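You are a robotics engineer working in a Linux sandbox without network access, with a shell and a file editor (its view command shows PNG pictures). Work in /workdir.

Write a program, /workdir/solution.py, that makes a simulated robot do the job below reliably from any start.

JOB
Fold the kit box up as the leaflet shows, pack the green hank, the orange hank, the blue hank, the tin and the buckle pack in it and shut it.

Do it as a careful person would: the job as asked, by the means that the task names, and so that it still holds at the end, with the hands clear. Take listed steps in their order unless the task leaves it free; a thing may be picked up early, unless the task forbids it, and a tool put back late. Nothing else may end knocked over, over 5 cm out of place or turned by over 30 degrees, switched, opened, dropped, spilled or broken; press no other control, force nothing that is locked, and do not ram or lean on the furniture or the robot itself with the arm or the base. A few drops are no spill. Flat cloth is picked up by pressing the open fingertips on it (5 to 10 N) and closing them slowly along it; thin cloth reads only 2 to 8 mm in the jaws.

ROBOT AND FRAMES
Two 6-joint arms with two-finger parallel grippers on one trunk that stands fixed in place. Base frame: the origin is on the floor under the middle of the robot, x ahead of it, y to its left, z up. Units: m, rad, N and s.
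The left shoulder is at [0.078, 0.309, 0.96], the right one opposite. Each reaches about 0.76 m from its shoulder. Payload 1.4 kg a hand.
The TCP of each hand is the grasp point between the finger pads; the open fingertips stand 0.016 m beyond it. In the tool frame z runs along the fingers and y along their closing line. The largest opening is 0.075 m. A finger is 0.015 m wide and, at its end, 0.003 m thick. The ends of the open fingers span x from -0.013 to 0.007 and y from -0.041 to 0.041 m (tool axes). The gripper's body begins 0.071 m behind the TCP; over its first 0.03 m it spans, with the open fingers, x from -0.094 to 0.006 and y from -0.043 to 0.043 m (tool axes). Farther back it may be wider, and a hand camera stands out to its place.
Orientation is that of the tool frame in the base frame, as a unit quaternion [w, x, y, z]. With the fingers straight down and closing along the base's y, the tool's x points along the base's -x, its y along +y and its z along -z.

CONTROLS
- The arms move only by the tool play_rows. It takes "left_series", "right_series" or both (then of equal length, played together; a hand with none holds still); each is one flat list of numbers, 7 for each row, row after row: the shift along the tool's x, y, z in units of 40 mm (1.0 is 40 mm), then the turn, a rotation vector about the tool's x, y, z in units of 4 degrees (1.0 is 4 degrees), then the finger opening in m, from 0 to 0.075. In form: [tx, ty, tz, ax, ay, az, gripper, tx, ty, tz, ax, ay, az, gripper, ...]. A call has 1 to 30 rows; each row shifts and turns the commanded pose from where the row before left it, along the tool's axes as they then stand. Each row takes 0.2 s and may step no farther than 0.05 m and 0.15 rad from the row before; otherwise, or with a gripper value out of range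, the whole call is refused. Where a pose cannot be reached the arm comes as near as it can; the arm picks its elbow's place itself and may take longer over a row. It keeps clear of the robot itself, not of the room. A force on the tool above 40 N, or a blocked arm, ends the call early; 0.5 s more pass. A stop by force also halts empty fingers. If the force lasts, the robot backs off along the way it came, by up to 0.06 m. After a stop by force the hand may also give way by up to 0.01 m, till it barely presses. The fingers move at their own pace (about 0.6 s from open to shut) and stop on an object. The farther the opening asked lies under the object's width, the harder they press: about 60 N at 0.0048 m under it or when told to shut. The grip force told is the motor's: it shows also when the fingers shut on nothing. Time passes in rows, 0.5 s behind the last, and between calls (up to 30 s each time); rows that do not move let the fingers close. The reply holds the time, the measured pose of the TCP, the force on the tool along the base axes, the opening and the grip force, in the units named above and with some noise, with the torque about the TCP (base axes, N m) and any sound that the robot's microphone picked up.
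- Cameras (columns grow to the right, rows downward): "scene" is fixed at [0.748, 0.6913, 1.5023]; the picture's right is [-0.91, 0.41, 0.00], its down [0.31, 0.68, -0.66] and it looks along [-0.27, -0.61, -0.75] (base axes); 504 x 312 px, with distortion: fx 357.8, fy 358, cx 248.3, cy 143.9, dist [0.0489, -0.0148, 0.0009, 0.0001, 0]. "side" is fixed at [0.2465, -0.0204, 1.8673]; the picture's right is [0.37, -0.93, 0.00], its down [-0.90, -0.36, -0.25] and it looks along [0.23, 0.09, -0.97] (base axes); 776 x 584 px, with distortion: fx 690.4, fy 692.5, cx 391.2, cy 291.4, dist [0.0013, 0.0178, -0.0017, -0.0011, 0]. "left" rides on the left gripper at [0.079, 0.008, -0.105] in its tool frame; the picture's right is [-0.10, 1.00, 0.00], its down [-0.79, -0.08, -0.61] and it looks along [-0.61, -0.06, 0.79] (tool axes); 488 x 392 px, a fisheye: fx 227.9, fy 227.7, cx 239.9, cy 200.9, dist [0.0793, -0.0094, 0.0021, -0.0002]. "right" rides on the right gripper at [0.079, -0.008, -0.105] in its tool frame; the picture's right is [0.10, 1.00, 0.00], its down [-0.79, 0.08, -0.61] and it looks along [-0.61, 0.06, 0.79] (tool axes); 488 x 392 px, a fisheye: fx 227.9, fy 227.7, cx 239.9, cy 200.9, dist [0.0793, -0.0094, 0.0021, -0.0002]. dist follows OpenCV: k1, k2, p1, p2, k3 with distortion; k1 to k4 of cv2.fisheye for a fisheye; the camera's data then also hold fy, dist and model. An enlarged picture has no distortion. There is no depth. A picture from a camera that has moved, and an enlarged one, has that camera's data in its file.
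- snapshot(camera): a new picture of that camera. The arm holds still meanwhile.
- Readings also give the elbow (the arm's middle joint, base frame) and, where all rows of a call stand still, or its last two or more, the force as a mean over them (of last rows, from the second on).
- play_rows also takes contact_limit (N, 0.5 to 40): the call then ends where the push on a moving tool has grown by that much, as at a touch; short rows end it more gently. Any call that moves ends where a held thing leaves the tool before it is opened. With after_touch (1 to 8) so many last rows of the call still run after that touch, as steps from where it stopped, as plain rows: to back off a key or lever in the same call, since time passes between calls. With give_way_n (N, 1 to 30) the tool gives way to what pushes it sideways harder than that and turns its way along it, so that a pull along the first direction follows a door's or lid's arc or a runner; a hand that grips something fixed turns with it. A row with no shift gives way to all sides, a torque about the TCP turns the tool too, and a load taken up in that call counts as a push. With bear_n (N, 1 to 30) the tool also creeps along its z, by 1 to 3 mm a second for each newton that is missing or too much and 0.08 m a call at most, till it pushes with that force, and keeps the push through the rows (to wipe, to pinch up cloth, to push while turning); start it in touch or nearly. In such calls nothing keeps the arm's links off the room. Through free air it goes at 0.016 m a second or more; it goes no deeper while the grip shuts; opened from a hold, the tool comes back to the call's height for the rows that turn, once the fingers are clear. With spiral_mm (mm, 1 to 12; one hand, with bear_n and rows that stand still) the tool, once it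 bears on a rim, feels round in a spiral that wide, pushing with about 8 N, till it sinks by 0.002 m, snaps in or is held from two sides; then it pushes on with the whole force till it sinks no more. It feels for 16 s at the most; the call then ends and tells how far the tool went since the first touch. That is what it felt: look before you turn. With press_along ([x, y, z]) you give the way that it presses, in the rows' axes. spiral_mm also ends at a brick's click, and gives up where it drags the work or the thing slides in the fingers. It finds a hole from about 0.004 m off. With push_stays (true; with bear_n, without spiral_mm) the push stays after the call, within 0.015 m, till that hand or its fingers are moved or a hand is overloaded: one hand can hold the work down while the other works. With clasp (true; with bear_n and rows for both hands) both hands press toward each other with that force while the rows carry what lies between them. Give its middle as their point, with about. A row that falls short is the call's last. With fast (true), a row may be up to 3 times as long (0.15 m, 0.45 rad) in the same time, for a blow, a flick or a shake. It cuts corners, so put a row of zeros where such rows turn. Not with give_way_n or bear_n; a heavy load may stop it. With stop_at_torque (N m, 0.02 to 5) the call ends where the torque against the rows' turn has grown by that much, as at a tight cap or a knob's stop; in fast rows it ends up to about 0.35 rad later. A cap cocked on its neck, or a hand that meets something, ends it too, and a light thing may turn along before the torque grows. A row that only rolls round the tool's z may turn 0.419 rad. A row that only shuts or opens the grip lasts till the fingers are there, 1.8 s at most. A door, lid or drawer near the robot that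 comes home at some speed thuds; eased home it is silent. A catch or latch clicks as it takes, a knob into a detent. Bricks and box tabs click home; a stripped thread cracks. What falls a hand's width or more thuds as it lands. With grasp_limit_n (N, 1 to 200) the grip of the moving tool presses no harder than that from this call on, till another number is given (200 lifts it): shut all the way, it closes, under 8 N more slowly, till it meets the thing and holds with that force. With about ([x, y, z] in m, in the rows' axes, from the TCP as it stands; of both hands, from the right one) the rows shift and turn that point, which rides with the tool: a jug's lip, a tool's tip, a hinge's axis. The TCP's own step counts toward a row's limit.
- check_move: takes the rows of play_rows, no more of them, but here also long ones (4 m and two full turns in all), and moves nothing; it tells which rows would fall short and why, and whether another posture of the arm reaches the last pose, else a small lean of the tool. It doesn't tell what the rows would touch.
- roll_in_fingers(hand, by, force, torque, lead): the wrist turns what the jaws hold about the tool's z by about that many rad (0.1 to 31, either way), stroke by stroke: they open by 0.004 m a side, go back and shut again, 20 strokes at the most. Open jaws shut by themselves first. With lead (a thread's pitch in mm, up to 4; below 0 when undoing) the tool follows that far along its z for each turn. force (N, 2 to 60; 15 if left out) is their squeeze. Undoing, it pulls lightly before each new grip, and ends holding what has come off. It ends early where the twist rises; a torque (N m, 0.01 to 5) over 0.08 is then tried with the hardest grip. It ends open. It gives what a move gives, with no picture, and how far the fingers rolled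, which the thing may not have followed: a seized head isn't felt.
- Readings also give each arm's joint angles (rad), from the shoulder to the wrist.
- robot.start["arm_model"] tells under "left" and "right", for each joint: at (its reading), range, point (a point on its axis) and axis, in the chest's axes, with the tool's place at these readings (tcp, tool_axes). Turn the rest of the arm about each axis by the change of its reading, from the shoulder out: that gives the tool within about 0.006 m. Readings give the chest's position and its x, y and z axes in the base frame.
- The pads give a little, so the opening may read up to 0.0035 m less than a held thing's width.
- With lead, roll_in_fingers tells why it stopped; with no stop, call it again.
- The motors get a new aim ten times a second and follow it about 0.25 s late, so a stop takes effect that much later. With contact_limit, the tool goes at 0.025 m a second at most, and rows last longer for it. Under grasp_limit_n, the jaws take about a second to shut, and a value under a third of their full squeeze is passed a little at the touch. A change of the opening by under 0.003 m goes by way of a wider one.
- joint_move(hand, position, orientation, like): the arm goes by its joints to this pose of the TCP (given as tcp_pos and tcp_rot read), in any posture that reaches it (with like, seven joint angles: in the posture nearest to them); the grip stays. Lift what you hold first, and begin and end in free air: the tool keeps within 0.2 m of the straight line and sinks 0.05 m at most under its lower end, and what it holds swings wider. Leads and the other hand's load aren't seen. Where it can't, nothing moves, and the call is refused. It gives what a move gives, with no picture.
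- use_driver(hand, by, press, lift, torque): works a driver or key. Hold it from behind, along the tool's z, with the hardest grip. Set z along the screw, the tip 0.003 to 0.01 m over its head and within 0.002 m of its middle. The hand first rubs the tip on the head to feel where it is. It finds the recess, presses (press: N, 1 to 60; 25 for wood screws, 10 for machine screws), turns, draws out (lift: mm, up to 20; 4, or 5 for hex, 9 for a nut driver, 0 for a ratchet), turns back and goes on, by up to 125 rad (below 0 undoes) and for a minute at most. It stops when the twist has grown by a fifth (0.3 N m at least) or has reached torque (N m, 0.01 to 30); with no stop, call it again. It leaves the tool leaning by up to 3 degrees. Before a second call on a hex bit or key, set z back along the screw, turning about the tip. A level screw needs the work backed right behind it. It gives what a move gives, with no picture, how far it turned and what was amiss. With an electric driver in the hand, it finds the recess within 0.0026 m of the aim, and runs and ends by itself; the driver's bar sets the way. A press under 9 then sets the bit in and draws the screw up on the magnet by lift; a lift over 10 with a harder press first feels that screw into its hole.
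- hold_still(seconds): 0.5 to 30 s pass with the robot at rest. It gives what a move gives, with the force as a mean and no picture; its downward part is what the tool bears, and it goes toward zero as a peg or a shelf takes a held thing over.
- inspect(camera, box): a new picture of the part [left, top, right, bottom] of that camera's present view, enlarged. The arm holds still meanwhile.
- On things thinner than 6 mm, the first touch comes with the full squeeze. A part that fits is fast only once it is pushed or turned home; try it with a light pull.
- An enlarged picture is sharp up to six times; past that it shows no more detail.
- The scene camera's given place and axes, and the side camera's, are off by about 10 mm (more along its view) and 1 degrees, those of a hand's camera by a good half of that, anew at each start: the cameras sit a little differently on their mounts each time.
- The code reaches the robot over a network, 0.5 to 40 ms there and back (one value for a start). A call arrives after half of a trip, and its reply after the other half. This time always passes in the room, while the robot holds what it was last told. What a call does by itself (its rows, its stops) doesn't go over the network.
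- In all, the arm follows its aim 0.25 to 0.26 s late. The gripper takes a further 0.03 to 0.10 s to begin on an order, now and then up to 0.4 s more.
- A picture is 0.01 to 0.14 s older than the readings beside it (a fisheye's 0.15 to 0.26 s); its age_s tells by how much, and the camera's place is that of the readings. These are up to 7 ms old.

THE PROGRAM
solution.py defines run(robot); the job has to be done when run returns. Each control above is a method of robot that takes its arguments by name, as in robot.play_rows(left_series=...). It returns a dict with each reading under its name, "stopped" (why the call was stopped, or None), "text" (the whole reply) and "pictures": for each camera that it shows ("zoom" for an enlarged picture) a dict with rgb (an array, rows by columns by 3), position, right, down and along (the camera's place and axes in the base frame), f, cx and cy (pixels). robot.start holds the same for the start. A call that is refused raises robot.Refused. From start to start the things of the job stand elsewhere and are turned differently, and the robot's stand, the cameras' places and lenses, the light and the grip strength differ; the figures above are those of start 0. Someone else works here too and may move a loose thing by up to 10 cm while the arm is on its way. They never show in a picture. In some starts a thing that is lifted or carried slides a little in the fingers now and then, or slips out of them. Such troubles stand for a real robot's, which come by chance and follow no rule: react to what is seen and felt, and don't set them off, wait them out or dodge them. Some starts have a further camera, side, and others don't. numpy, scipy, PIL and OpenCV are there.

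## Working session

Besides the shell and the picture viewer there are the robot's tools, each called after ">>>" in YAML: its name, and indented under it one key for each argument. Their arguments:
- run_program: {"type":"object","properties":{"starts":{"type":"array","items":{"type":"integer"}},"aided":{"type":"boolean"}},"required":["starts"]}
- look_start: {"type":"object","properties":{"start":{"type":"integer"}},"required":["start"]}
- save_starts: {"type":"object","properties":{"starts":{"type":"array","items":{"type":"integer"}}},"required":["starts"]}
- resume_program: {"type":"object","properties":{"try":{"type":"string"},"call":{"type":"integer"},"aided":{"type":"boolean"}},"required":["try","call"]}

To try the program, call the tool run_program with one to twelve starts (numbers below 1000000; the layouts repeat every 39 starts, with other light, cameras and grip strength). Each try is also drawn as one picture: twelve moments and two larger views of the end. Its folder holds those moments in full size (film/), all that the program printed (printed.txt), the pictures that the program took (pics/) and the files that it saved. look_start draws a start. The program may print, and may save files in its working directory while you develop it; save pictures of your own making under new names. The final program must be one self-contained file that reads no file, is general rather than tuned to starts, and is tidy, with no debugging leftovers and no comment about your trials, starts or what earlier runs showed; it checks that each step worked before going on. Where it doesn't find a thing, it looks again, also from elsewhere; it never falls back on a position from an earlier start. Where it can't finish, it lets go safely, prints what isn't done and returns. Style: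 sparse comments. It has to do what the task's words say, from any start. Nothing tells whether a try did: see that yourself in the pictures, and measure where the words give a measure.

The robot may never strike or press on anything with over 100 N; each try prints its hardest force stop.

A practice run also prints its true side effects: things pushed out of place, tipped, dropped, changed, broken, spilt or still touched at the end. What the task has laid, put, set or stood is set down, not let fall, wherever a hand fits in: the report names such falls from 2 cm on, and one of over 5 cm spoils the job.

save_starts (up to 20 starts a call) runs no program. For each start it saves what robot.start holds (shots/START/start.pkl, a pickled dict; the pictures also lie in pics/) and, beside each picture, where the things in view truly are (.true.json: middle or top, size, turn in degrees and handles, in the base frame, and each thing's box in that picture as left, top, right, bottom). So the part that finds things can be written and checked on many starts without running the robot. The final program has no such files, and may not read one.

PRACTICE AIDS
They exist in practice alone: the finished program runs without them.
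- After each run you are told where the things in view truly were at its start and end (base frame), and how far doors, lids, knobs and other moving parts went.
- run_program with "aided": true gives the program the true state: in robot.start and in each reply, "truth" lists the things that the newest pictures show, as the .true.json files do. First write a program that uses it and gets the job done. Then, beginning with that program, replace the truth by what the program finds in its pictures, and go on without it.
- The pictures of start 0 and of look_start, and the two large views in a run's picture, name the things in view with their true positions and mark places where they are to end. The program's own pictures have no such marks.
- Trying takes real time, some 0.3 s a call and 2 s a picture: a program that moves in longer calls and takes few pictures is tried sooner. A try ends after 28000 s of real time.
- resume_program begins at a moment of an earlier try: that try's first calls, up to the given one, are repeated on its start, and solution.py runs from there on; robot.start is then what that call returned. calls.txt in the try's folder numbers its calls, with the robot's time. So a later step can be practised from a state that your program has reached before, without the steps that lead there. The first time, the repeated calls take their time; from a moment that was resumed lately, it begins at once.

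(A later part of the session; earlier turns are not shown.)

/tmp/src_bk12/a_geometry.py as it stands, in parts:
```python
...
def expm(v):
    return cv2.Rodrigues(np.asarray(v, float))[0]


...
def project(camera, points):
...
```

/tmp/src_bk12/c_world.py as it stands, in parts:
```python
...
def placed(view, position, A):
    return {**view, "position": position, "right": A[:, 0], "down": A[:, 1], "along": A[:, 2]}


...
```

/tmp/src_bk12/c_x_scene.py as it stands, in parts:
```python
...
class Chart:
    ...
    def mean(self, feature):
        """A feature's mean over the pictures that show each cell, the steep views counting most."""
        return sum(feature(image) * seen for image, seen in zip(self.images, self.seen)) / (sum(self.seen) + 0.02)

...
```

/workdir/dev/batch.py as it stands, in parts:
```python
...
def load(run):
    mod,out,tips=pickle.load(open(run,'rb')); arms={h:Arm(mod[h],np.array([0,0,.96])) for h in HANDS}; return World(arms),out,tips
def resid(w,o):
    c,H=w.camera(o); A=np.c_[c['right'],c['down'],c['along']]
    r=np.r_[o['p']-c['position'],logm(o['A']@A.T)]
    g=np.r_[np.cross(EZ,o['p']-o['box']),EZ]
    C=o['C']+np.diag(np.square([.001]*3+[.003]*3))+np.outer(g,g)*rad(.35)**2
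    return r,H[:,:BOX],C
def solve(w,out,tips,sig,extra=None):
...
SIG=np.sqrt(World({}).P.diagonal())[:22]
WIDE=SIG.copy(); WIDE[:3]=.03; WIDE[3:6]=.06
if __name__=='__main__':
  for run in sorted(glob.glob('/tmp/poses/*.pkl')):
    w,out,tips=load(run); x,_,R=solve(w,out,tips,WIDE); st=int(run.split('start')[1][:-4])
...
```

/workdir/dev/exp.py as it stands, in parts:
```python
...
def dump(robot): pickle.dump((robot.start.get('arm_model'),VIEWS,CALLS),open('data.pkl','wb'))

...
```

```bash
cd /workdir; cat > dev/em.py <<'EOF'
import sys,json,glob
sys.argv=sys.argv[:1]
src=open('/workdir/dev/batch.py').read().split("if __name__")[0]; exec(src)
runs=[r for r in sorted(glob.glob('/tmp/poses/*.pkl')) if '1050' not in r and '204' not in r and '1084' not in r]
data=[load(r) for r in runs]
def post(w,out,tips,mu,P):
    I0=np.linalg.inv(np.kron(np.eye(2),P)); m=np.r_[mu,mu]; w.x[:BOX]=m
    for it in range(4):
        I=I0.copy(); b=-I0@(w.x[:BOX]-m); R=[]
        for o in out:
            r,H,C=resid(w,o); W=np.linalg.inv(C); c=r@W@r; R.append(c); W=W/(1+c/20*(it>0))/3; I+=H.T@W@H; b+=H.T@W@r
        for h,t,v in tips[:12]:
            k=HANDS.index(h)*22+16; e=w.x[k:k+6]
            ex=lambda e:project(placed(v,v['mount']+e[:3],expm(e[3:])@v['axes']),APEXES).ravel()
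            H=np.zeros((4,BOX)); H[:,k:k+6]=np.array([(ex(e+d)-ex(e))/1e-5 for d in np.eye(6)*1e-5]).T
            I+=H.T@H/.5; b+=H.T@(t.ravel()-ex(e))/.5
        w.x[:BOX]+=np.linalg.solve(I,b)
    return w.x[:BOX].copy(),np.linalg.inv(I),R
mu=np.zeros(22); s=WIDE.copy(); s[10]=.01; P=np.diag(s**2)
U=np.r_[[57.3]*6,1/SIG[6:10],[1e3]*3,[57.3]*3,[1e3]*3,[57.3]*3]
np.set_printoptions(precision=2)
for it in range(8):
    X=[];C=[]
    for w,out,tips in data:
        x,c,R=post(w,out,tips,mu,P); X+=[x[:22],x[22:]]; C+=[c[:22,:22],c[22:,22:]]
    X=np.array(X); mu=X.mean(0); mu[[0,3,4,5,11,13,15,16,17,18,19,20,21]]=0
    S=(X-mu).T@(X-mu)/len(X)+np.mean(C,0)
    B=S[:,3:5]@np.linalg.inv(S[3:5,3:5]); B[13:]=0; B[5:10]=0
    Rr=np.array([ (np.eye(22)[i]-np.r_[0,0,0,B[i],np.zeros(17)])@S@(np.eye(22)[i]-np.r_[0,0,0,B[i],np.zeros(17)]) for i in range(22)])
    P=B@S[3:5,3:5]@B.T+np.diag(Rr.clip(1e-12))
print('mu ',mu*U); print('sd ',np.sqrt(Rr.clip(0))*U); print('b3 ',B[:,0]); print('b4 ',B[:,1]); print(np.sqrt(S.diagonal()[3:6])*57.3)
for x in X: print(x*U)
pickle.dump((mu,P),open('/tmp/prior.pkl','wb'))
EOF
time python3 dev/em.py; python3 dev/sm.py 105 | cut -c1-220 | head -40
```

```text
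mu  [ 0.    0.35  0.16  0.    0.    0.    0.51  0.02  1.11  1.32  0.59  0.   -1.06  0.   -1.01  0.    0.    0.    0.    0.    0.    0.  ]
sd  [0.11 0.15 0.14 0.   0.   2.07 0.09 0.26 0.22 0.28 0.74 1.51 0.61 0.17 0.2  0.11 5.21 2.95 5.46 0.35 0.37 0.4 ]
b3  [ 0.03  0.03  0.05  1.   -0.    0.    0.    0.    0.    0.    0.27 -0.01 -0.02  0.    0.    0.    0.    0.    0.    0.    0.    0.  ]
b4  [ 0.34  0.01 -0.09  0.    1.    0.    0.    0.    0.    0.   -0.03  0.01 -0.    0.    0.    0.    0.    0.    0.    0.    0.    0.  ]
[2.63 1.48 2.07]
[-0.13  0.54  0.43  5.11 -0.76 -2.19  0.53  0.01  1.14  1.33 25.06 -1.08 -3.32  0.16 -0.89  0.03 -5.81  0.15  2.07 -0.38 -0.26  0.08]
[-0.78  0.36  0.44  1.02 -2.16  2.51  0.5   0.14  1.15  1.27  6.3  -3.84 -1.43 -0.15 -1.24 -0.08 -1.43  1.54  4.9  -0.59 -0.33  0.51]
[ 0.41  0.55  0.22  2.91  1.15  0.4   0.54  0.05  1.01  1.33 14.35  0.37 -2.75  0.22 -1.23  0.07  6.55  4.09 -7.29 -0.34  0.28  0.59]
[ 0.39  0.41  0.05  0.64  1.26 -0.46  0.52  0.03  1.11  1.25  3.2   0.33 -1.54 -0.03 -1.12 -0.05 -0.73 -0.71 -1.98 -0.48 -0.26  0.22]
[-0.26  0.37  0.3   0.49 -0.75  0.65  0.5   0.07  1.03  1.31  3.09  1.72 -1.12  0.03 -1.14  0.02  7.86 -4.93 -2.94 -0.15 -0.18  0.43]
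[-0.83  0.38  0.38 -0.02 -2.52 -3.4   0.51  0.03  1.14  1.29  1.74  0.1  -1.04 -0.14 -1.16  0.02 11.84  1.02 -6.67  0.09 -0.34 -0.09]
[ 0.54  0.4   0.15  1.4   1.41  2.3   0.5   0.17  1.14  1.38  6.18  0.38 -1.69 -0.05 -1.07 -0.01  2.25  2.4  -8.41  0.33 -0.3   0.36]
[-0.24  0.36  0.26  0.43 -0.78 -1.43  0.51  0.04  1.13  1.28  3.15 -0.02 -1.16  0.02 -1.11  0.01  2.79  1.06  2.44 -0.18  0.07  0.11]
[  0.02   0.31  -0.09  -3.85   0.2    1.67   0.54   0.13   1.15   1.37 -17.67   0.93   0.27   0.08  -0.87  -0.07   5.87   1.04  -5.05   0.29   0.5    0.13]
[-0.52  0.35  0.26 -0.72 -1.51 -1.04  0.53  0.06  1.04  1.22 -1.66 -0.03 -0.84 -0.08 -1.21  0.01  7.63  0.24 -2.25 -0.76  0.1  -0.2 ]
[-0.24  0.36  0.33  1.33 -0.75 -3.7   0.48  0.07  1.08  1.32  7.06  0.13 -1.55  0.07 -1.14  0.03  3.62  0.06 -2.8   0.22  0.02 -0.53]
[  0.03   0.25  -0.12  -2.7    0.13  -4.02   0.54  -0.07   1.11   1.34 -11.97   2.09   0.24   0.09  -0.91   0.07 -10.32  -3.68   8.99  -0.07  -0.49  -0.24]
[-0.71  0.3   0.26 -0.41 -1.95  1.58  0.51  0.06  1.16  1.41 -0.25  0.22 -0.88  0.01 -1.06  0.03 -2.22 -0.81  2.97  0.46  0.03  0.57]
[-0.81  0.36  0.35 -1.1  -2.35 -1.    0.52  0.05  1.07  1.23 -3.49 -1.5  -0.53 -0.14 -1.19  0.02 -2.54 -0.6  -5.44 -0.1   0.33  0.18]
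[-0.09  0.36  0.11 -0.28 -0.28 -1.23  0.5  -0.03  1.09  1.32 -0.44 -1.49 -1.04 -0.04 -0.93 -0.01  4.61  7.69 -5.19 -0.35 -0.04 -0.26]
[ 0.02  0.33  0.11  0.72 -0.03  1.07  0.49 -0.09  1.15  1.38  3.74 -0.96 -1.02  0.08 -0.83  0.01  6.57  1.7  -2.58  0.54  0.08 -0.23]
[ -1.14   0.25   0.11  -3.62  -2.54   3.82   0.53  -0.05   1.08   1.37 -14.66   2.78   0.33   0.08  -1.08   0.15  -5.11  -1.17  -3.13   0.52   0.32  -0.2 ]
[ 0.06  0.29 -0.07 -1.78  0.22 -1.71  0.49 -0.14  1.1   1.32 -7.81  0.31 -0.2   0.06 -0.85  0.04 -1.69  3.49 -1.46 -0.22  0.28  0.3 ]
[-0.04  0.4   0.25  1.86 -0.23  2.56  0.51  0.06  1.12  1.33  9.59  0.97 -1.85  0.08 -1.05  0.02  3.41  4.   -4.49 -0.32  0.04  0.43]
[-0.77  0.24  0.25 -2.25 -2.11 -2.16  0.49  0.06  1.1   1.31 -9.14 -0.9   0.06 -0.06 -1.01  0.01 -4.41 -1.46 10.8   0.47 -0.99 -0.55]
[-0.33  0.37  0.08 -1.53 -0.65  1.56  0.53 -0.01  1.11  1.31 -6.01 -0.47 -0.64  0.08 -1.19  0.05 -2.38  0.23 -0.86 -0.45 -0.4  -0.07]
[ 0.59  0.46  0.1   1.8   1.63  1.69  0.5   0.04  1.15  1.28  8.11 -0.18 -1.99 -0.09 -1.08 -0.02  4.45 -0.33 -2.94  0.02 -0.6  -0.22]
[-0.57  0.24  0.19 -1.74 -1.56  0.82  0.48 -0.01  1.05  1.31 -7.01  0.63 -0.08 -0.17 -0.78 -0.01  5.35  4.86 -3.34 -0.3  -0.24 -0.22]
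[ 0.12  0.41  0.61  6.28 -0.55  2.64  0.47  0.22  1.25  1.4  29.05 -3.72 -3.12  0.39 -0.7   0.08 -3.12  5.95 10.81  0.14  0.17 -0.46]
[-0.14  0.36  0.18  0.49 -0.35  0.05  0.5   0.01  1.09  1.35  3.15  0.92 -1.27  0.07 -1.03  0.04 -7.17 -0.57  3.44 -0.04 -0.31 -0.23]
[-0.26  0.36  0.21 -0.08 -0.7   0.51  0.52  0.03  1.03  1.26  0.83 -1.1  -1.19 -0.01 -1.22 -0.02  2.04  2.31 -0.   -0.17 -0.37  0.13]
[-0.2   0.39  0.25  1.8  -0.71  0.61  0.48 -0.05  1.09  1.31  9.38 -0.32 -1.95 -0.02 -0.91  0.02  0.76 -0.14  0.54 -0.28 -0.28 -0.01]
[ 0.25  0.4  -0.06  0.27  0.81 -3.3   0.52 -0.2   1.08  1.35  2.08  3.08 -1.34 -0.01 -0.93 -0.03 -0.44 -2.78 -9.47 -0.17 -0.39  0.35]
[  0.44   0.19  -0.25  -4.51   1.48  -0.85   0.49   0.05   1.12   1.35 -21.67   0.53   0.91  -0.18  -0.81  -0.07   6.88  -0.28 -11.79  -0.16  -0.64  -0.36]
[ 0.43  0.4   0.09  1.76  1.22 -0.26  0.5  -0.02  1.1   1.33  8.22  0.89 -1.88  0.06 -1.08 -0.04  0.27  2.53 -0.16 -0.14 -0.12 -0.03]
[ 0.26  0.44  0.04  1.8   0.91  2.27  0.52 -0.1   1.11  1.43  9.43 -1.11 -2.24  0.09 -1.02  0.1   0.18  1.29 -1.99  0.43  0.06 -0.13]
[ 1.05  0.33 -0.15  0.76  3.23  2.91  0.5  -0.13  1.16  1.21  2.09  0.15 -1.14  0.17 -0.85 -0.06 -5.93 -2.95  7.71  0.06 -0.46 -0.41]
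[-1.02  0.28  0.39  0.36 -3.08 -2.1   0.5  -0.05  1.08  1.36  4.1   0.1  -0.98  0.1  -0.96 -0.01 -7.93  4.48  1.92 -0.39 -0.21  0.2 ]
[  0.01   0.17  -0.35  -8.16   1.03  -0.25   0.51   0.15   1.13   1.36 -38.11  -0.56   1.98   0.28  -0.8   -0.06  -3.28  -3.75  -1.06   0.2   -0.4    0.17]
105_start243 bent[ssss]69#57 rs[pSsso]148#116 ls[sso]202#153 lfe[tw]231#177 rfe[tw]255#197 lbe[tSw]303#234 rbe[tw]335#258 lifte[oL]378#288 tray[R]399#304 lw[so]433#326 rw[sso]478#357 flap[sso]524#389 raise[U]544#403 gh[p

105_start249 bent[sss]57#48 <stop@75  row 17 (right hand):  40 N > rs[Sssoo]145#112 ls[ssoo]214#160 lfe[tw]251#188 rfe[tw]276#208 lbe[tw]314#236 rbe[tw]352#264 lifte[L]374#278 tray[R]405#297 lw[sso]448#328 <TROUBLE raise

105_start250 bent[sss]57#48 <stop@90  row 8 (right hand):  40 N > rs[Ssso]127#98 ls[ssspSo]229#169 lfe[tw]255#189 rfe[tw]288#213 lbe[tw]319#237 rbe[tw]352#261 lifte[L]376#275 tray[R]415#298 <TROUBLE raise the left wing t

105_start252 bent[ssss]70#57 <stop@124  row 2 (right hand): the arm was blocked> rs[SssoSo]172#129 ls[sssSo]248#182 lfe[tw]273#202 rfe[tw]299#222 lbe[tw]336#250 rbe[tw]369#276 lifte[oL]408#302 tray[R]447#325 lw[Ssso]504#

105_start253 bent[ssssSSs]101#83 <TROUBLE raise the right side the robot is in its own way@101> rs[ppSsso]179#144 ls[sso]233#181 lfe[tw]266#207 <TROUBLE fold the right front ear in the box is not as expected@266> rfe[tw]

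105_start254 bent[ssss]68#57 rs[Ssso]136#102 <stop@157  row 10 (left hand):  40 N > ls[ssoo]213#158 lfe[tw]241#180 rfe[tw]272#204 lbe[tw]308#232 rbe[tw]339#256 lifte[L]362#270 <TROUBLE close the front wall no way to reac

105_start255 bent[ssss]68#57 rs[Sssooo]153#118 ls[sso]205#155 lfe[tw]230#175 rfe[tw]260#199 lbe[tw]295#227 rbe[tw]326#251 lifte[L]349#265 tray[R]370#281 lw[ssso]426#321 rw[sso]469#352 flap[sso]515#384 raise[U]535#398 gh[

105_start256 bent[sss]54#48 rs[Ssso]120#96 ls[sso]176#133 lfe[tw]199#153 rfe[tw]230#177 lbe[tw]266#205 rbe[tw]298#230 lifte[L]321#244 tray[R]351#263 <stop@360  row 13 (left hand):  40 N > lw[so]389#288 <stop@416  row 14 

real	0m24.956s
user	0m25.055s
sys	0m0.068s
```

```bash
cd /workdir; cat > /tmp/a.py <<'EOF'
import pickle,glob,numpy as np
np.set_printoptions(linewidth=200,precision=4,suppress=True)
for r in ['104_start166','104_start168','105_start253','105_start256','108_start1089']:
    mod,out,tips=pickle.load(open(f'/tmp/poses/{r}.pkl','rb'))
    for h in ('left','right'):
        m=mod[h]; print(r,h,np.array(m['point'])[0],np.array(m['axis'])[0],np.array(m['point'])[1], np.array(m['range'])[[0,1,3,4,5,6]].ravel())
EOF
python3 /tmp/a.py; grep -n "errors(" src/*.py; grep -n "spheres(" src/*.py; sed -n 420,821p src/f_fold.py
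```

```text
104_start166 left [ 0.06    0.3    -0.0409] [ 0.  0. -1.] [0.0781 0.3085 0.    ] [-2.5831  3.0194 -1.5359  2.0595  0.0349  3.0543 -1.5359  1.5359  0.0349  3.1067 -2.0595  2.0595]
104_start166 right [ 0.06   -0.3    -0.0409] [0. 0. 1.] [ 0.0779 -0.2911  0.    ] [-2.5831  3.0194 -1.5359  2.0595  0.0349  3.0543 -1.5359  1.5359  0.0349  3.1067 -2.0595  2.0595]
104_start168 left [ 0.06    0.3    -0.0409] [ 0.  0. -1.] [0.0788 0.3069 0.    ] [-2.5831  3.0194 -1.5359  2.0595  0.0349  3.0543 -1.5359  1.5359  0.0349  3.1067 -2.0595  2.0595]
104_start168 right [ 0.06   -0.3    -0.0409] [0. 0. 1.] [ 0.0797 -0.2967  0.    ] [-2.5831  3.0194 -1.5359  2.0595  0.0349  3.0543 -1.5359  1.5359  0.0349  3.1067 -2.0595  2.0595]
105_start253 left [ 0.06    0.3    -0.0409] [ 0.  0. -1.] [0.0763 0.2884 0.    ] [-2.5831  3.0194 -1.5359  2.0595  0.0349  3.0543 -1.5359  1.5359  0.0349  3.1067 -2.0595  2.0595]
105_start253 right [ 0.06   -0.3    -0.0409] [0. 0. 1.] [ 0.0795 -0.2955  0.    ] [-2.5831  3.0194 -1.5359  2.0595  0.0349  3.0543 -1.5359  1.5359  0.0349  3.1067 -2.0595  2.0595]
105_start256 left [ 0.06    0.3    -0.0409] [ 0.  0. -1.] [0.0782 0.3083 0.    ] [-2.5831  3.0194 -1.5359  2.0595  0.0349  3.0543 -1.5359  1.5359  0.0349  3.1067 -2.0595  2.0595]
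105_start256 right [ 0.06   -0.3    -0.0409] [0. 0. 1.] [ 0.0794 -0.2951  0.    ] [-2.5831  3.0194 -1.5359  2.0595  0.0349  3.0543 -1.5359  1.5359  0.0349  3.1067 -2.0595  2.0595]
108_start1089 left [ 0.06    0.3    -0.0409] [ 0.  0. -1.] [0.076 0.312 0.   ] [-2.5831  3.0194 -1.5359  2.0595  0.0349  3.0543 -1.5359  1.5359  0.0349  3.1067 -2.0595  2.0595]
108_start1089 right [ 0.06   -0.3    -0.0409] [0. 0. 1.] [ 0.0765 -0.2887  0.    ] [-2.5831  3.0194 -1.5359  2.0595  0.0349  3.0543 -1.5359  1.5359  0.0349  3.1067 -2.0595  2.0595]
src/c_world.py:102:    def errors(self, hand):
src/c_world.py:114:        arm, e, moments = self.arms[hand], self.errors(hand), self.weight_moments(hand, q)
src/c_world.py:141:        e, k = self.errors(view["hand"]), HANDS.index(view["hand"]) * ARM_ERRORS
src/d_rig.py:74:        centres, radii = self.arms[far].spheres(self.q[far] + self.world.errors(far)[:6], self.opening(far))
src/d_rig.py:194:        centres, radii = self.arms[hand].spheres(Q + self.world.errors(hand)[:6], width, hand in self.laden)
src/d_rig.py:203:        q = self.arms[hand].ik(key.p, key.R)[0][0] - self.world.errors(hand)[:6]
src/d_rig.py:328:        arm, e = self.arms[hand], self.world.errors(hand)
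src/a_geometry.py:90:def hand_spheres(width):
src/a_geometry.py:176:    def spheres(self, Q, width=OPEN, laden=False):
src/a_geometry.py:184:        hand = np.vstack([hand_spheres(width), mm([(x, 0, 4, 14) for x in (-33, 0, 33)])[:3 * laden]])
src/c_x_scene.py:37:    spheres = hand_spheres(camera.get("opening", OPEN))
src/d_rig.py:74:        centres, radii = self.arms[far].spheres(self.q[far] + self.world.errors(far)[:6], self.opening(far))
src/d_rig.py:194:        centres, radii = self.arms[hand].spheres(Q + self.world.errors(hand)[:6], width, hand in self.laden)
src/d_rig.py:199:        (a, r), (b, s) = self.arms["left"].spheres(left, widths[0]), self.arms["right"].spheres(right, widths[1])
src/d_rig.py:336:        centres, radii = arm.spheres(true, width)
src/d_rig.py:340:        centres, radii = arm.spheres(Q, width)
src/f_fold.py:39:    spheres = hand_spheres(0.0)
src/f_fold.py:271:            centres, radii = self.arms[plan.hand].spheres(Q, 0.0)
src/f_fold.py:278:        spheres, best = self.arms[hand].spheres(Q, 0.05), (np.inf, None)
src/g_job.py:419:            fingers = hand_spheres(grip.width)[-FINGERS:]
        sweep = [(50, stand + 4, 47, 62, 0.9, 2), (75, stand + 2, 47, 73, 0.7, 2.5), (100, 88, 46, 73, 0.45, 2),
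                 (125, 86, 44, 59, 0.2, 1), (150, 86, 42, 36, 0), (178, 88, 42, 0, 0)]
        keys = [key(min(angles[name], 60) - 25, angles[panel.parent], 47, 44, 1), *(key(*row) for row in sweep)]
        keys += [key(140, 89, 38, 29, 0), key(105, 89, 36, 40, 0), key(78, 88, 36, 44, 0)]
        return [raised(keys[0], 0.055), *keys, raised(keys[-1], 0.055)]

    def sags(self, side):
        """Whether a side has to be folded over again, while its ears still allow it."""
        return self.angle(side) < 76 and max(map(self.angle, riders(side)[1:])) < 40

    def at_ear(self, name, keys, fussy):
        sign = 1 if "front" in name else -1
        spots = [(0, y) for y in ((165, 110, 60) if sign > 0 else (-110, -60) if self.angle("front wall") < 15 else (-22, 10))]
        plans = [Plan(abs(sideways) / 20 + fussy * (sideways / 20) ** 2 + abs(outward - 8 * fussy) / 40, hand,
                      partial(keys, name, flip, outward, sideways))
                 for hand in HANDS for flip in (1, -1) for outward in (0, 18, 35)
                 for sideways in (0, -10, 10, -20, 20, -28, 28)]
        plan, before = self.assisted(plans, self.blocks(name, PANELS[name].parent), spots, f"the {name}"), self.angle(name)
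        self.measure(plan.hand, name, -90, 116)
        log(name, plan.hand, plan.keys.args[1:])
        if abs(self.angle(name) - before) > 20 or self.sags(PANELS[name].parent):
            raise Moved(f"the {name} stands otherwise")
        return plan.hand, plan.keys()

    def ear_left(self, hand, name, expected):
        side = PANELS[name].parent
        self.world.expect(name, expected, 10)
        self.world.unsettle(side, 4)
        self.measure(hand, name, -90, 116)
        self.trace("ear left", hand)

    def twist_ear(self, name):
        hand, keys = self.at_ear(name, self.twist_keys, 0)
        with self.touching(hand):
            self.move(hand, keys[1:5], 0.1, 0.7, rest=2, grasp_limit_n=15)
            self.trace("twist", hand)
            self.move(hand, keys[5:], 0.15, 0.7, rest=2)
        self.ear_left(hand, name, 34)

    def sweep_ear(self, name):
        (hand, keys), pinched = self.at_ear(name, self.sweep_keys, 1.5), False
        with self.touching(hand):
            self.move(hand, keys[1:-4], 0.1, rest=22, grasp_limit_n=15)
            pinched = 0.004 < self.opening(hand) < 0.025
            self.trace("ear", hand)
            self.move(hand, keys[-4:], 0.12, rest=2)
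        self.ear_left(hand, name, 97 if pinched else 50)

    def chain(self, x, front, top, inner, reach, depth=0):
        """A point on the inner wall (mm), with the front wall's three creases at these angles."""
        E, t = fold({"front wall": front, "wall top": top, "inner wall": inner}, *self.world.frame())["inner wall"]
        return E @ mm([x, -141.4 - reach, depth]) + t

    def across(self, point, slope, flip, lean, width, finger=0, force=(0, 0)):
        """A key for a hand that points toward the lid and down by slope; finger 1 is the one nearer to the lid."""
        R, a = self.world.frame()[0], rad(slope)
        closing = R @ [0, np.sin(a), np.cos(a)]
        tool = turn(closing, lean) @ axes(R @ [0, np.cos(a), -np.sin(a)], closing * flip)
        return fingertip(point, tool, width / 1000, R @ [0, *force], closing * finger * width / 2000)

    def lift_keys(self, x, flip, lean, slope):
        """The hand pinches the inner wall and draws the front wall up by it."""
        def key(front, total, width, force=0):
            return self.across(self.chain(x, front, (total - front) / 4, (total - front) * 0.75, 30, 1.5),
                               total, flip, lean, width, 0, force * np.array([np.sin(rad(front)), np.cos(rad(front))]))

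        first, last = key(0, slope, 56), key(42, 72, 50)
        keys = [key(front, slope + (95 - slope) * min(1, front / 50), 0, min(3, front / 10)) for front in range(0, 91, 15)]
        return [backed(first, 0.06), first, *keys, key(60, 85, 0), key(42, 72, 0), last, backed(last, 0.05)]

    def front_plans(self, keys, slopes, places):
        return [Plan(abs(lean) / 30 + j / 3 + i / 2, hand, partial(keys, x * flip, flip, lean, slope))
                for hand in HANDS for flip in (1, -1) for lean in (0, -15, 15, -28, 28) for j, x in enumerate(places)
                for i, slope in enumerate(slopes)]

    def lift_front(self):
        spots = [(x, y) for y in (15, 30) for x in (0, -45, 45)]
        plans = self.front_plans(self.lift_keys, (52, 60), (0, -25, 25))
        plan = self.assisted(plans, self.blocks(*FRONT), spots, "the front wall")
        hand, keys = plan.hand, plan.keys()
        log("lift", hand, plan.keys.args)
        with self.touching(hand):
            self.move(hand, keys[1:3], 0.08, rest=4, grasp_limit_n=40)
            self.trace("pinched", None)
            self.move(hand, keys[3:9], 0.07, rest=5)
            self.trace("lift", None)
            self.move(hand, [*keys[9:-1], *keys[-2:]], 0.1, rest=2)
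        for name, angle, spread in zip(FRONT, (42, 5, 22), (12, 3, 12)):
            self.world.expect(name, angle, spread)
        self.look(hand)
        self.trace("lifted", hand)

    def heel_key(self, x, flip, width, force=0, height=57):
        """The fingers straddle the front wall, and the hand's heel bears on its top."""
        B, R = self.world.frame()[0], self.across(np.zeros(3), 90, flip, 25 * flip, 0).R
        heel = R @ HEEL
        return fingertip(self.at(x + 1000 * heel @ B[:, 0], -78, height), R, width / 1000, -EZ * force, heel)

    def seat_keys(self, x, flip, *_):
        above = self.heel_key(x, flip, 34, height=62)
        return [raised(above, 0.05), above, self.heel_key(x, flip, 0, 28)]

    def roll_keys(self, x, flip, lean, slope, rebend=False, extra=0):
        """One finger rolls the inner wall over the ears while the other keeps the front wall upright.

        With rebend, the front wall leads: that moves the bend from the first crease of its top to the second.
        """
        first, bent = self.angle("front wall"), self.bent()

        def key(front, bend, slope, span, force=(0, 0), gap=0):
            point = self.chain(x, front, bend / 5, bend * 0.8, 33, -2 - gap)
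            return self.across(point, slope, flip, lean, span / np.sin(rad(slope)), 1, force)

        def behind(front, reach, width, force, gap=0):
            E, t = fold({"front wall": front}, *self.world.frame())["front wall"]
            return self.across(E @ mm([x, -81.5 - reach, -gap]) + t, slope, flip, lean, width, -1, (force, 0))

        if rebend:
            keys = [behind(first, 42, 64, 0, 14), behind(62, 42, 64, 2), behind(78, 38, 60, 5), behind(90, 34, 52, 8)]
        else:
            keys = [key(first, bent, slope, 36, gap=18), key(60, min(bent + 20, 85), slope, 44, (2, 0)),
                    key(82, np.clip(bent + 30, 68, 90), slope, 46, (3, -2)), key(87, 88, slope, 46, (3.5, -3.5))]
        keys += [key(90, 94, 60, 37, (5, -7)), key(90, 130, 68, 33, (6, -10 - extra)), key(90, 155, 78, 23, (6, -10))]
        pinch = self.across(self.at(x, -78, 24), 88, flip, lean, 0, 0, (0, -3))
        return [backed(keys[0], 0.04), *keys, pinch, *self.seat_keys(x, flip)]

    def press_tabs(self, hand, x, flip):
        """Presses the pinched wall down till its tabs enter; as the fingers open, the whole push drives them home."""
        heel = partial(self.heel_key, x, flip)
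        q = self.solve(hand, heel(0))
        force = min(28, MOST_GAP / norm(self.arms[hand].jacobian(q)[2][:3] @ self.bending(hand, q, heel(0, 1).push)))
        for grip in (13, 18, 10, 25):
            self.move(hand, [heel(0, 2, 60)], 0.06, 0.3, rest=3, grasp_limit_n=grip)
            self.move(hand, [heel(0, force)], rest=5)
            self.trace("press %.0f" % force, hand)
            self.move(hand, [heel(18, force)], rest=8)
            self.trace("open", hand)
            if self.clicked:
                for _ in range(2):
                    self.move(hand, [heel(18, 8), heel(18, force)], rest=4)
                    self.trace("again", hand)
                break
        self.move(hand, [heel(18)])

    def roll_front(self, rebend):
        """Rolls the front wall in, or if it stands already, presses its tabs home."""
        standing = self.angle("front wall") > 80
        spots = [(x, y) for y in (25, 45, 65) for x in (0, -45, 45)]
        plans = self.front_plans(self.seat_keys if standing else partial(self.roll_keys, rebend=rebend), (55, 65), (-55, -42, -66))
        plan = self.assisted(plans, self.blocks(*FRONT, *SIDES, *EARS), spots, "the front wall")
        hand, keys = plan.hand, plan.keys()
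        log("roll", hand, plan.keys.args, round(plan.cost, 2))
        pinched = standing
        with self.touching(hand):
            if standing:
                self.move(hand, keys[1:2], 0.08)
            else:
                self.move(hand, keys[1:7], 0.06, rest=1, grasp_limit_n=200)
                self.trace("roll", hand)
            if not standing and self.opening(hand) < 0.045:
                for extra in (3, 6, 9):
                    if self.pose(hand)[0][2] > keys[6].p[2] + 0.005:
                        self.move(hand, [plan.keys(extra=extra)[6]], rest=2)
                        self.trace("harder", hand)
                self.move(hand, keys[7:9], 0.06, rest=5)
                self.trace("pinch", hand)
                pinched = 0.005 < self.opening(hand) < 0.012 and self.pose(hand)[0][2] < keys[8].p[2] + 0.015
            if pinched:
                self.press_tabs(hand, *plan.keys.args[:2])
            back = keys[1::-1] if standing else keys[-2:-4:-1] if self.clicked else keys[5::-1]
            self.move(hand, [raised(key, 0.004) for key in back], 0.1, rest=2)
        shut = {name: (89, 1.5) for name in (*FRONT, *SIDES, *EARS[:2])}
        sprung = dict(zip(FRONT, ((48, 10), (30 if pinched else 8, 8), (65, 12))))
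        self.go({hand: self.overlook(hand, -110, 140)})
        self.decide(hand, [shut] if self.clicked else [shut, sprung] if pinched else [sprung])
        self.trace("rolled", hand)

    def overlook(self, hand, y, height):
        """The key from which a hand's camera looks down on the box at this place along it (mm)."""
        tilts = [turn(EY, -pitch) for pitch in (0, 8, 16, 24)]
        keys = [Key(self.at(0, y, 0) + E @ mm([12, 0, height]), E @ DOWN, OPEN) for E in tilts]
        return next((key for key in keys if self.rate(hand, [key], self.furniture)[1] > 0.2), keys[-1])

    def decide(self, hand, outcomes):
        """Takes on the outcome, given as creases' angles and spreads, that a new picture bears out best."""
        world, view, results = self.world, self.view(hand), []
        start = world.x, world.P
        for outcome in outcomes:
            world.x, world.P = start[0].copy(), start[1].copy()
            for name, (angle, spread) in outcome.items():
                world.expect(name, angle, spread)
            results.append((world.fit(view) + np.dot(world.overlap(view), (-3, 2)), world.x, world.P))
        log("decide", [round(r[0], 2) for r in results])
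        _, world.x, world.P = max(results, key=lambda result: result[0])
        self.look(hand, view)

    def lid_point(self, x, back, lid, y, depth=0, panel="lid", **angles):
        E, t = fold({**self.world.angles(), "back wall": back, "lid": lid, **angles}, *self.world.frame())[panel]
        return E @ mm([x, y, depth]) + t

    def raise_keys(self, s, flip, lean):
        """The hand pinches a wing and draws the lid up by it, keeping it taut."""
        R, wing = self.world.frame()[0], "left wing" if s < 0 else "right wing"

        def key(back, width, pull=0.0):
            tool = R @ turn(EX, lean + back / 3) @ axes(-EZ, flip * EX)
            return fingertip(self.lid_point(s * 113, back, 0, 228, 1.5, wing), tool, width,
                             R @ turn(EX, back) @ [0, pull, pull / 2])

        first, last = key(self.world.angles()["back wall"], 0.045), key(35, 0.04)
        keys = [key(back, 0.0, pull) for back, pull in ((20, 4), (40, 4), (55, 4), (70, 3), (50, 0), (35, 0))]
        return [backed(first, 0.05), first, first._replace(width=0.0), *keys, last, backed(last, 0.05)]

    def raise_lid(self):
        """Gives the hand that drew the lid up, and whether the tray stayed flat meanwhile."""
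        plans = [Plan(abs(lean + 10) / 30, hand, partial(self.raise_keys, s, flip, lean))
                 for hand in HANDS for s in (-1, 1) for flip in (1, -1) for lean in (5, -10, -25)]
        spots = [(0, -22), (-45, -22), (45, -22), (0, 10)]
        plan = self.assisted(plans, self.blocks(*LID), spots, "the lid")
        hand, keys, flat = plan.hand, plan.keys(), False
        log("raise", hand, plan.keys.args)
        with self.touching(hand):
            self.move(hand, keys[1:3], rest=4, grasp_limit_n=40)
            level = self.tip(other(hand))[2]
            self.move(hand, keys[3:7], 0.12, rest=10)
            flat = self.tip(other(hand))[2] < level + 0.006
            self.trace("up %s" % flat, None)
            self.move(hand, keys[7:], 0.15 if flat else 0.06, rest=2)
        self.world.expect("back wall", 20 if flat else 7, 8)
        self.world.expect("lid", 0, 5)
        self.look(hand)
        return hand, flat

    def astride(self, flip, lean, tilt):
        """A hand whose fingers close along the box, its wrist tilted away from the front."""
        return self.world.frame()[0] @ turn(EX, -tilt) @ turn(EY, lean) @ axes(-EZ, flip * EY)

    def corner_key(self, x, flip, lean, total, press=3.5, forward=0.0):
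        """One finger presses on the lid; the other, behind the back wall, keeps the box from sliding."""
        B, R = self.world.frame()[0], self.astride(flip, lean, np.interp(total, (138, 147, 153, 180), (25, 33, 35, 10.5)))
        point = self.lid_point(x, 90, total - 90, np.interp(total, (147, 152, 180), (189, 196, 199)))
        width = OPEN if total < 150 else 0.066
        half = R[:, 1] * flip * (width + 0.003) / 2
        key = fingertip(point, R, width, B @ turn(EX, total) @ EZ * press, -half)
        return key._replace(push=key.push + fingertip(point, R, width, -B[:, 1] * forward, half).push)

    def push_keys(self, x, flip, lean, tilt):
        """The shut fingers push the lid over from behind; a lid that is bent already, close to its crease."""
        angles, B, R = self.world.angles(), self.world.frame()[0], self.astride(flip, lean, tilt)
        start = angles["back wall"] + angles["lid"]
        reach, shift, end, push = (155, 50, 96 + angles["lid"], 4) if angles["lid"] > 20 else (240, 80, 110, 2.5)

        def key(total, bend=25, gap=0.0, force=push):
            back = min(total - angles["lid"], 90)
            edge, tip = (self.lid_point(x, back, total - back, y, 0, "flap", flap=angles["flap"] + bend) for y in (288, 333))
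            beside = abreast(edge + R[:, 2] * min(0.04, edge[2] - TABLE - 0.015), R, [edge, tip], B[:, 1])
            share = np.clip((total - shift) / 30, 0, 1)
            point = beside * (1 - share) + self.lid_point(x, back, total - back, reach) * share + B[:, 1] * gap
            return fingertip(point, R, 0.0, B @ turn(EX, max(total, 60)) @ EZ * force)

        first = key(start, 0, 0.018, 0)
        keys = [backed(first, 0.09), first, *map(key, np.linspace(start, end, 8))]
        for total, y in ((max(124, end), 208), (max(135, end), 189)):
            keys.append(fingertip(self.lid_point(x, 90, total - 90, y), R, 0.0, B @ turn(EX, total) @ EZ * 3))
        return keys + [self.corner_key(x, flip, lean, *row) for row in ((135, 3), (153, 3.5, 6), (180, 10))]

    def tuck_keys(self, x, R, total=154, flap=58, force=5.5):
        """The shut fingers hold the tray by its front wall; then they fold the flap in and draw it down."""
        B = self.world.frame()[0]

        def on_flap(angle, push=0.0, gap=0):
            point = self.lid_point(x, 90, total - 90, 323, -2 - gap, "flap", flap=angle)
            return fingertip(point, R, 0.0, unit(self.at(x, 81.5, 54.5) - point) * push)

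        def at(y, z, push=(0, 0)):
            return fingertip(self.at(x, y, z), R, 0.0, B @ [0, *push])

        keys = [at(-80, 57, (4, -18)), at(-81, 62), at(-140, 105)]
        keys += [on_flap(flap, 0, 15), on_flap(flap), on_flap(80, 3), on_flap(102, force)]
        return keys + [at(-68, 57, (force - 1, -1)), at(-75, 63), at(-95, 70), keys[2]]

    def lid_plans(self):
        """One hand's way to hold the tray and tuck the flap, and the other's to push the lid over."""
        B, blocks, found = self.world.frame()[0], self.blocks(*LID), []
        tucks = [Plan(abs(lean - 33) / 30 + abs(x) / 100 + abs(way) / 80 + abs(np.sin(rad(yaw))), hand,
                      partial(self.tuck_keys, x, B @ upright(yaw, lean, turn(EZ, way) @ -EY)))
                 for hand in HANDS for x in (0, -30, 30) for lean in (25, 33, 42) for way in (0, -30, 30)
                 for yaw in (0, -30, 30, 150, 180, 210)]
        for tuck, Q in itertools.islice(self.ranked(tucks, blocks), 12):
            hand, x = other(tuck.hand), tuck.keys.args[0]
            pushes = [Plan(abs(tilt - 25) / 30 + abs(lean) / 30 + abs(shift) / 50, hand,
                           partial(self.push_keys, x + shift, flip, lean, tilt))
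                      for shift in (0, -25, 25) for flip in (1, -1) for lean in (0, -12, 12, -24, 24) for tilt in (25, 12, 0)]
            for push, _ in itertools.islice(self.ranked(pushes, blocks, Q[:, [0] * 13 + [6, 7]]), 1):
                found.append((tuck, push))
            if len(found) == 2:
                break
        if not found:
            raise OutOfReach("no way to reach the lid with both hands")
        return min(found, key=lambda plans: sum(plan.cost for plan in plans))

    def hold_ridge(self, plan):
        """Presses on the top of the front wall; where the fingers slip off it, they try a little farther over."""
        hand, (B, t), shift = plan.hand, self.world.frame(), 0.0
        for _ in range(4):
            pressed = plan.keys()[0]
            pressed = pressed._replace(p=pressed.p + B[:, 1] * shift)
            self.move(hand, [raised(pressed, 0.008)], 0.15, rest=1)
            self.settle(hand)
            self.move(hand, [*landing(pressed)[2:], pressed], rest=2)
            self.trace("hold", None)
            _, y, z = B.T @ (self.tip(hand) - t)
            if z > 0.0485:
                return
            shift -= np.sign(y + 0.079) * 0.0035
            self.let_go(hand)
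        raise Trouble("the fingers find no hold on the front wall")

    def fingers(self, hand):
        """Both fingertips in the box's frame, the one nearer to its front first."""
        (B, t), closing = self.world.frame(), self.pose(hand)[1][:, 1]
        tips = (self.tip(hand) + np.outer((-0.5, 0.5), closing) * (self.opening(hand) + 0.003) - t) @ B
        return tips[tips[:, 1].argsort()]

    def lid_angle(self, hand):
        """The lid's slope, as told by the finger that rests on it."""
        _, y, z = self.fingers(hand)[0]
        return deg(np.arctan2(z - 0.0545, y - 0.0815)) % 360

    def tuck_flap(self, tuck, push, force):
        """Folds the flap behind the front wall and draws it down; tells whether it went in."""
        front, rear, corner = tuck.hand, push.hand, partial(self.corner_key, *push.keys.args[:3])

        def both(keys, speed, before, after):
            ours = self.line(front, keys, speed)
            theirs = self.steps(rear, [corner(*row) for row in np.linspace(before, after, len(ours) + 1)[1:]])
            self.play({front: ours + ours[-1:] * 2, rear: theirs})

        def depth():
            return self.fingers(rear)[1, 1] - self.fingers(front)[:, 1].mean()

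        self.move(rear, [corner(153)], 0.04, rest=2)
        self.trace("lower %.0f %s" % (self.lid_angle(rear), self.fingers(rear).round(3)[:, 1:].ravel()), None)
        if self.lid_angle(rear) > 162:
            return True
        self.world.expect("back wall", 89, 3)
        self.world.expect("lid", self.lid_angle(rear) - 89, 4)
        self.world.unsettle("flap", 6)
        self.world.fit(self.view(front))
        keys = partial(tuck.keys, np.clip(self.lid_angle(rear), 148, 160), np.clip(self.angle("flap"), 35, 70))
        self.move(front, keys()[3:5], 0.08)
        both(keys(force)[5:7], 0.03, (153, 3.5, 0), (154, 3.5, force))
        while depth() > 0.152 and force < 12:
            self.trace("short %.0f %.1f" % (self.lid_angle(rear), depth() * 1e3), None)
            force += 2
            both(keys(force)[6:7], 0.03, (154, 3.5, force), (154, 3.5, force))
        self.trace("in %.0f %.1f" % (self.lid_angle(rear), depth() * 1e3), None)
        both(keys(force)[7:8], 0.02, (154, 3.5, force), (167, 4.5, force))
        self.trace("down %.0f %.1f" % (self.lid_angle(rear), depth() * 1e3), None)
        if depth() > 0.155 or self.lid_angle(rear) < 163:
            both([keys(3)[6], keys()[3]], 0.04, (167, 3, force), (153, 3, -2))
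            return False
        both(keys()[8:9], 0.01, (167, 4.5, force), (175, 8, 0))
        self.trace("tucked %.0f" % self.lid_angle(rear), None)
        self.move(front, keys()[9:])
        return True

    def press_lid(self, push):
        """Presses the lid down; a wing that comes down on something works it aside as it is pressed again."""
        corner = partial(self.corner_key, *push.keys.args[:3])
        for force in (12, 15, 18, 18, 18, 18):
            self.move(push.hand, [corner(181, force)], 0.03, rest=4)
            self.trace("pressed %.1f" % self.lid_angle(push.hand), None)
            if self.lid_angle(push.hand) > 180:
                return self.wait(3)
            self.move(push.hand, [corner(160, 0)], 0.06, rest=2)

    def shut_lid(self):
        tuck, push = self.lid_plans()
        front, rear = self.adopt(tuck).hand, self.adopt(push).hand
        log("lid", front, round(tuck.cost, 2), tuck.keys.args[0], round(push.cost, 2), push.keys.args[0])
        self.go({front: raised(tuck.keys()[0], 0.06), rear: push.keys()[0]})
        self.check(rear)
        self.check(front)
        self.vet(front, tuck.keys())
        self.vet(rear, push.keys())
        with self.touching(rear):
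            self.hold_ridge(tuck)
            self.move(rear, push.keys()[1:-3], 0.1)
            self.trace("pushed", None)
            self.move(rear, push.keys()[-3:-2], 0.03, rest=1)
            self.trace("opened %s" % self.fingers(rear).round(3)[:, 1:].ravel(), None)
            self.move(front, tuck.keys()[1:3], 0.15)
            self.move(rear, [self.corner_key(*push.keys.args[:3], 147), self.corner_key(*push.keys.args[:3], 149)], 0.06)
            if any(self.tuck_flap(tuck, push, force) for force in (5.5, 7.5, 9.5)):
                self.press_lid(push)
            self.let_go(rear)
        self.go({rear: self.parked(rear), front: tuck.keys()[2]})
        shut = {**{name: (89, 2) for name in LID}, "lid": (88, 6)}
        ajar = [{"back wall": (back, 12), "lid": (lid, 15), "flap": (60, 8)} for back, lid in ((50, 45), (80, 65))]
        self.decide(front, [shut, *ajar])
        self.trace("done", None)
```

```bash
cd /workdir; ls runs/108_start1050 runs/109_start1050; head -c 1500 runs/109_start1050/calls.txt; echo; cat runs/109_start1050/printed.txt | head -40; cat solution.py | head -60; cat dev/fullrun.py; ls dev
```

```text
runs/108_start1050:
arrivals.txt
calls.txt
film
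film.png
log.txt
my
pics
printed.txt
solution.py
st

runs/109_start1050:
arrivals.txt
calls.txt
film
film.png
log.txt
my
pics
printed.txt
solution.py
1 0.1 s check_move
2 1.6 s play_rows
3 1.6 s snapshot
4 1.6 s snapshot
5 1.7 s check_move
6 3.4 s play_rows
7 3.4 s snapshot
8 3.4 s snapshot
9 3.5 s check_move
10 5.2 s play_rows
11 5.2 s snapshot
12 5.2 s snapshot
13 13.7 s check_move
14 15.4 s play_rows
15 15.4 s check_move
16 18.1 s play_rows
17 18.9 s joint_move
18 18.9 s snapshot
19 20.3 s hold_still
20 20.3 s snapshot
21 21.7 s hold_still
22 21.7 s snapshot
23 23.1 s hold_still
24 23.1 s snapshot
25 24.4 s hold_still
26 24.5 s snapshot
27 25.9 s hold_still
28 25.9 s snapshot
29 27.4 s play_rows
30 27.4 s snapshot
31 28.7 s hold_still
32 28.7 s snapshot
33 29.1 s check_move
34 32.4 s play_rows

Traceback (most recent call last):
  File "solution.py", line 15, in run
    g.go({h:g.parked(h),'left':g.parked('left')}); g.go({h:Key(p,R,OPEN)}); log('aim',g.aim[h].round(2)); shot('arrive')
    ~~~~^^^^^^^^^^^^^^^^^^^^^^^^^^^^^^^^^^^^^^^^^
  File "<string>", line 57, in go
  File "/workdir/src/d_rig.py", line 317, in go
    if self.travel(goals, speed):
       ~~~~~~~~~~~^^^^^^^^^^^^^^
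  File "/workdir/src/d_rig.py", line 303, in travel
    self.play(paths, fast=speed > 1, **({} if self.laden else {"grasp_limit_n": 200}))
    ~~~~~~~~~^^^^^^^^^^^^^^^^^^^^^^^^^^^^^^^^^^^^^^^^^^^^^^^^^^^^^^^^^^^^^^^^^^^^^^^^^
  File "/workdir/src/d_rig.py", line 144, in play
    self.send({h: np.array(Q) for h, Q in sent.items()}, widths, **options)
    ~~~~~~~~~^^^^^^^^^^^^^^^^^^^^^^^^^^^^^^^^^^^^^^^^^^^^^^^^^^^^^^^^^^^^^^
  File "/workdir/src/d_rig.py", line 108, in send
    self.halt(HANDS, Stopped(self.reply["stopped"]))
    ~~~~~~~~~^^^^^^^^^^^^^^^^^^^^^^^^^^^^^^^^^^^^^^^
  File "/workdir/src/d_rig.py", line 119, in halt
    raise why
<run_path>.Stopped: stopped in row 11 (right hand): the arm was blocked; the commanded pose is now the measured one
exec(open('/workdir/dev/h.py').read())
def run(robot):
    g=Dev(Count(robot,0)); g.survey(); h='right'; w=g.world
    def shot(tag):
        v=g.view(h); x,P=w.x.copy(),w.P.copy(); k=22
        best=None
        for s,a in ((.006,1.5),(.025,4)):
            w.x=x.copy(); w.P=np.zeros_like(P); w.P[BOX+3:,BOX+3:]=np.eye(len(P)-BOX-3)*1e-6; i=np.arange(k+16,k+22); w.P[i,i]=np.square([s]*3+[rad(a)]*3)
            r=w.fitted(v,0)
            if best is None or r[0]>best[0]: best=r
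        w.x=best[1]; c=w.camera(v)[0]; w.x,w.P=x,P; c0=w.camera(v)[0]; show(g,v)
        log(tag,NS[0],'t %.1f'%g.reply['t'],'m %.2f'%best[0],'dcam',((c['position']-c0['position'])*1e3).round(),'pitch %.1f'%deg(np.arcsin(c['along'][2])-np.arcsin(c0['along'][2])),'q-aim',deg(g.q[h]-g.aim[h]).round(1),'raw-q',deg(np.array(g.reply['right_joint angles'])[JOINTS]-g.q[h]).round(1),'F',g.reply['right_contact_force'])
    for q in ([0.45,1.24,0.66,1.38,1.2,-1.39],[0.5,1.12,0.72,1.47,1.55,0.58],[0.45,.9,1.2,1.06,1.32,1.0]):
        q=np.array(q); p,R=w.tool(h,q); p[2]=max(p[2],.79)
        g.go({h:g.parked(h),'left':g.parked('left')}); g.go({h:Key(p,R,OPEN)}); log('aim',g.aim[h].round(2)); shot('arrive')
        for i in range(5): g.wait(.5); shot('wait')
        g.move(h,[Key(p+EZ*.01,R,OPEN)],rest=2); shot('up'); g.wait(.5); shot('wait')
exec(open('/workdir/dev/h.py').read())
def run(robot):
    attempt(Dev(Count(robot,0)),*STEPS)
__pycache__
base.py
batch.py
build.py
cl.py
core.py
d1.py
dry.py
ears.py
ed.py
em.py
exp.py
fake.py
fullrun.py
h.py
last.py
ld.py
lg.sh
lib.py
mock.py
model.py
off.py
over.py
poses.py
pre.py
res.py
scenes.pkl
sides.py
sm.py
strokes.py
sv.py
t1.py
t2.py
t3.py
t4.py
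t5.py
t6.py
t7.py
top.py
vb.py
```

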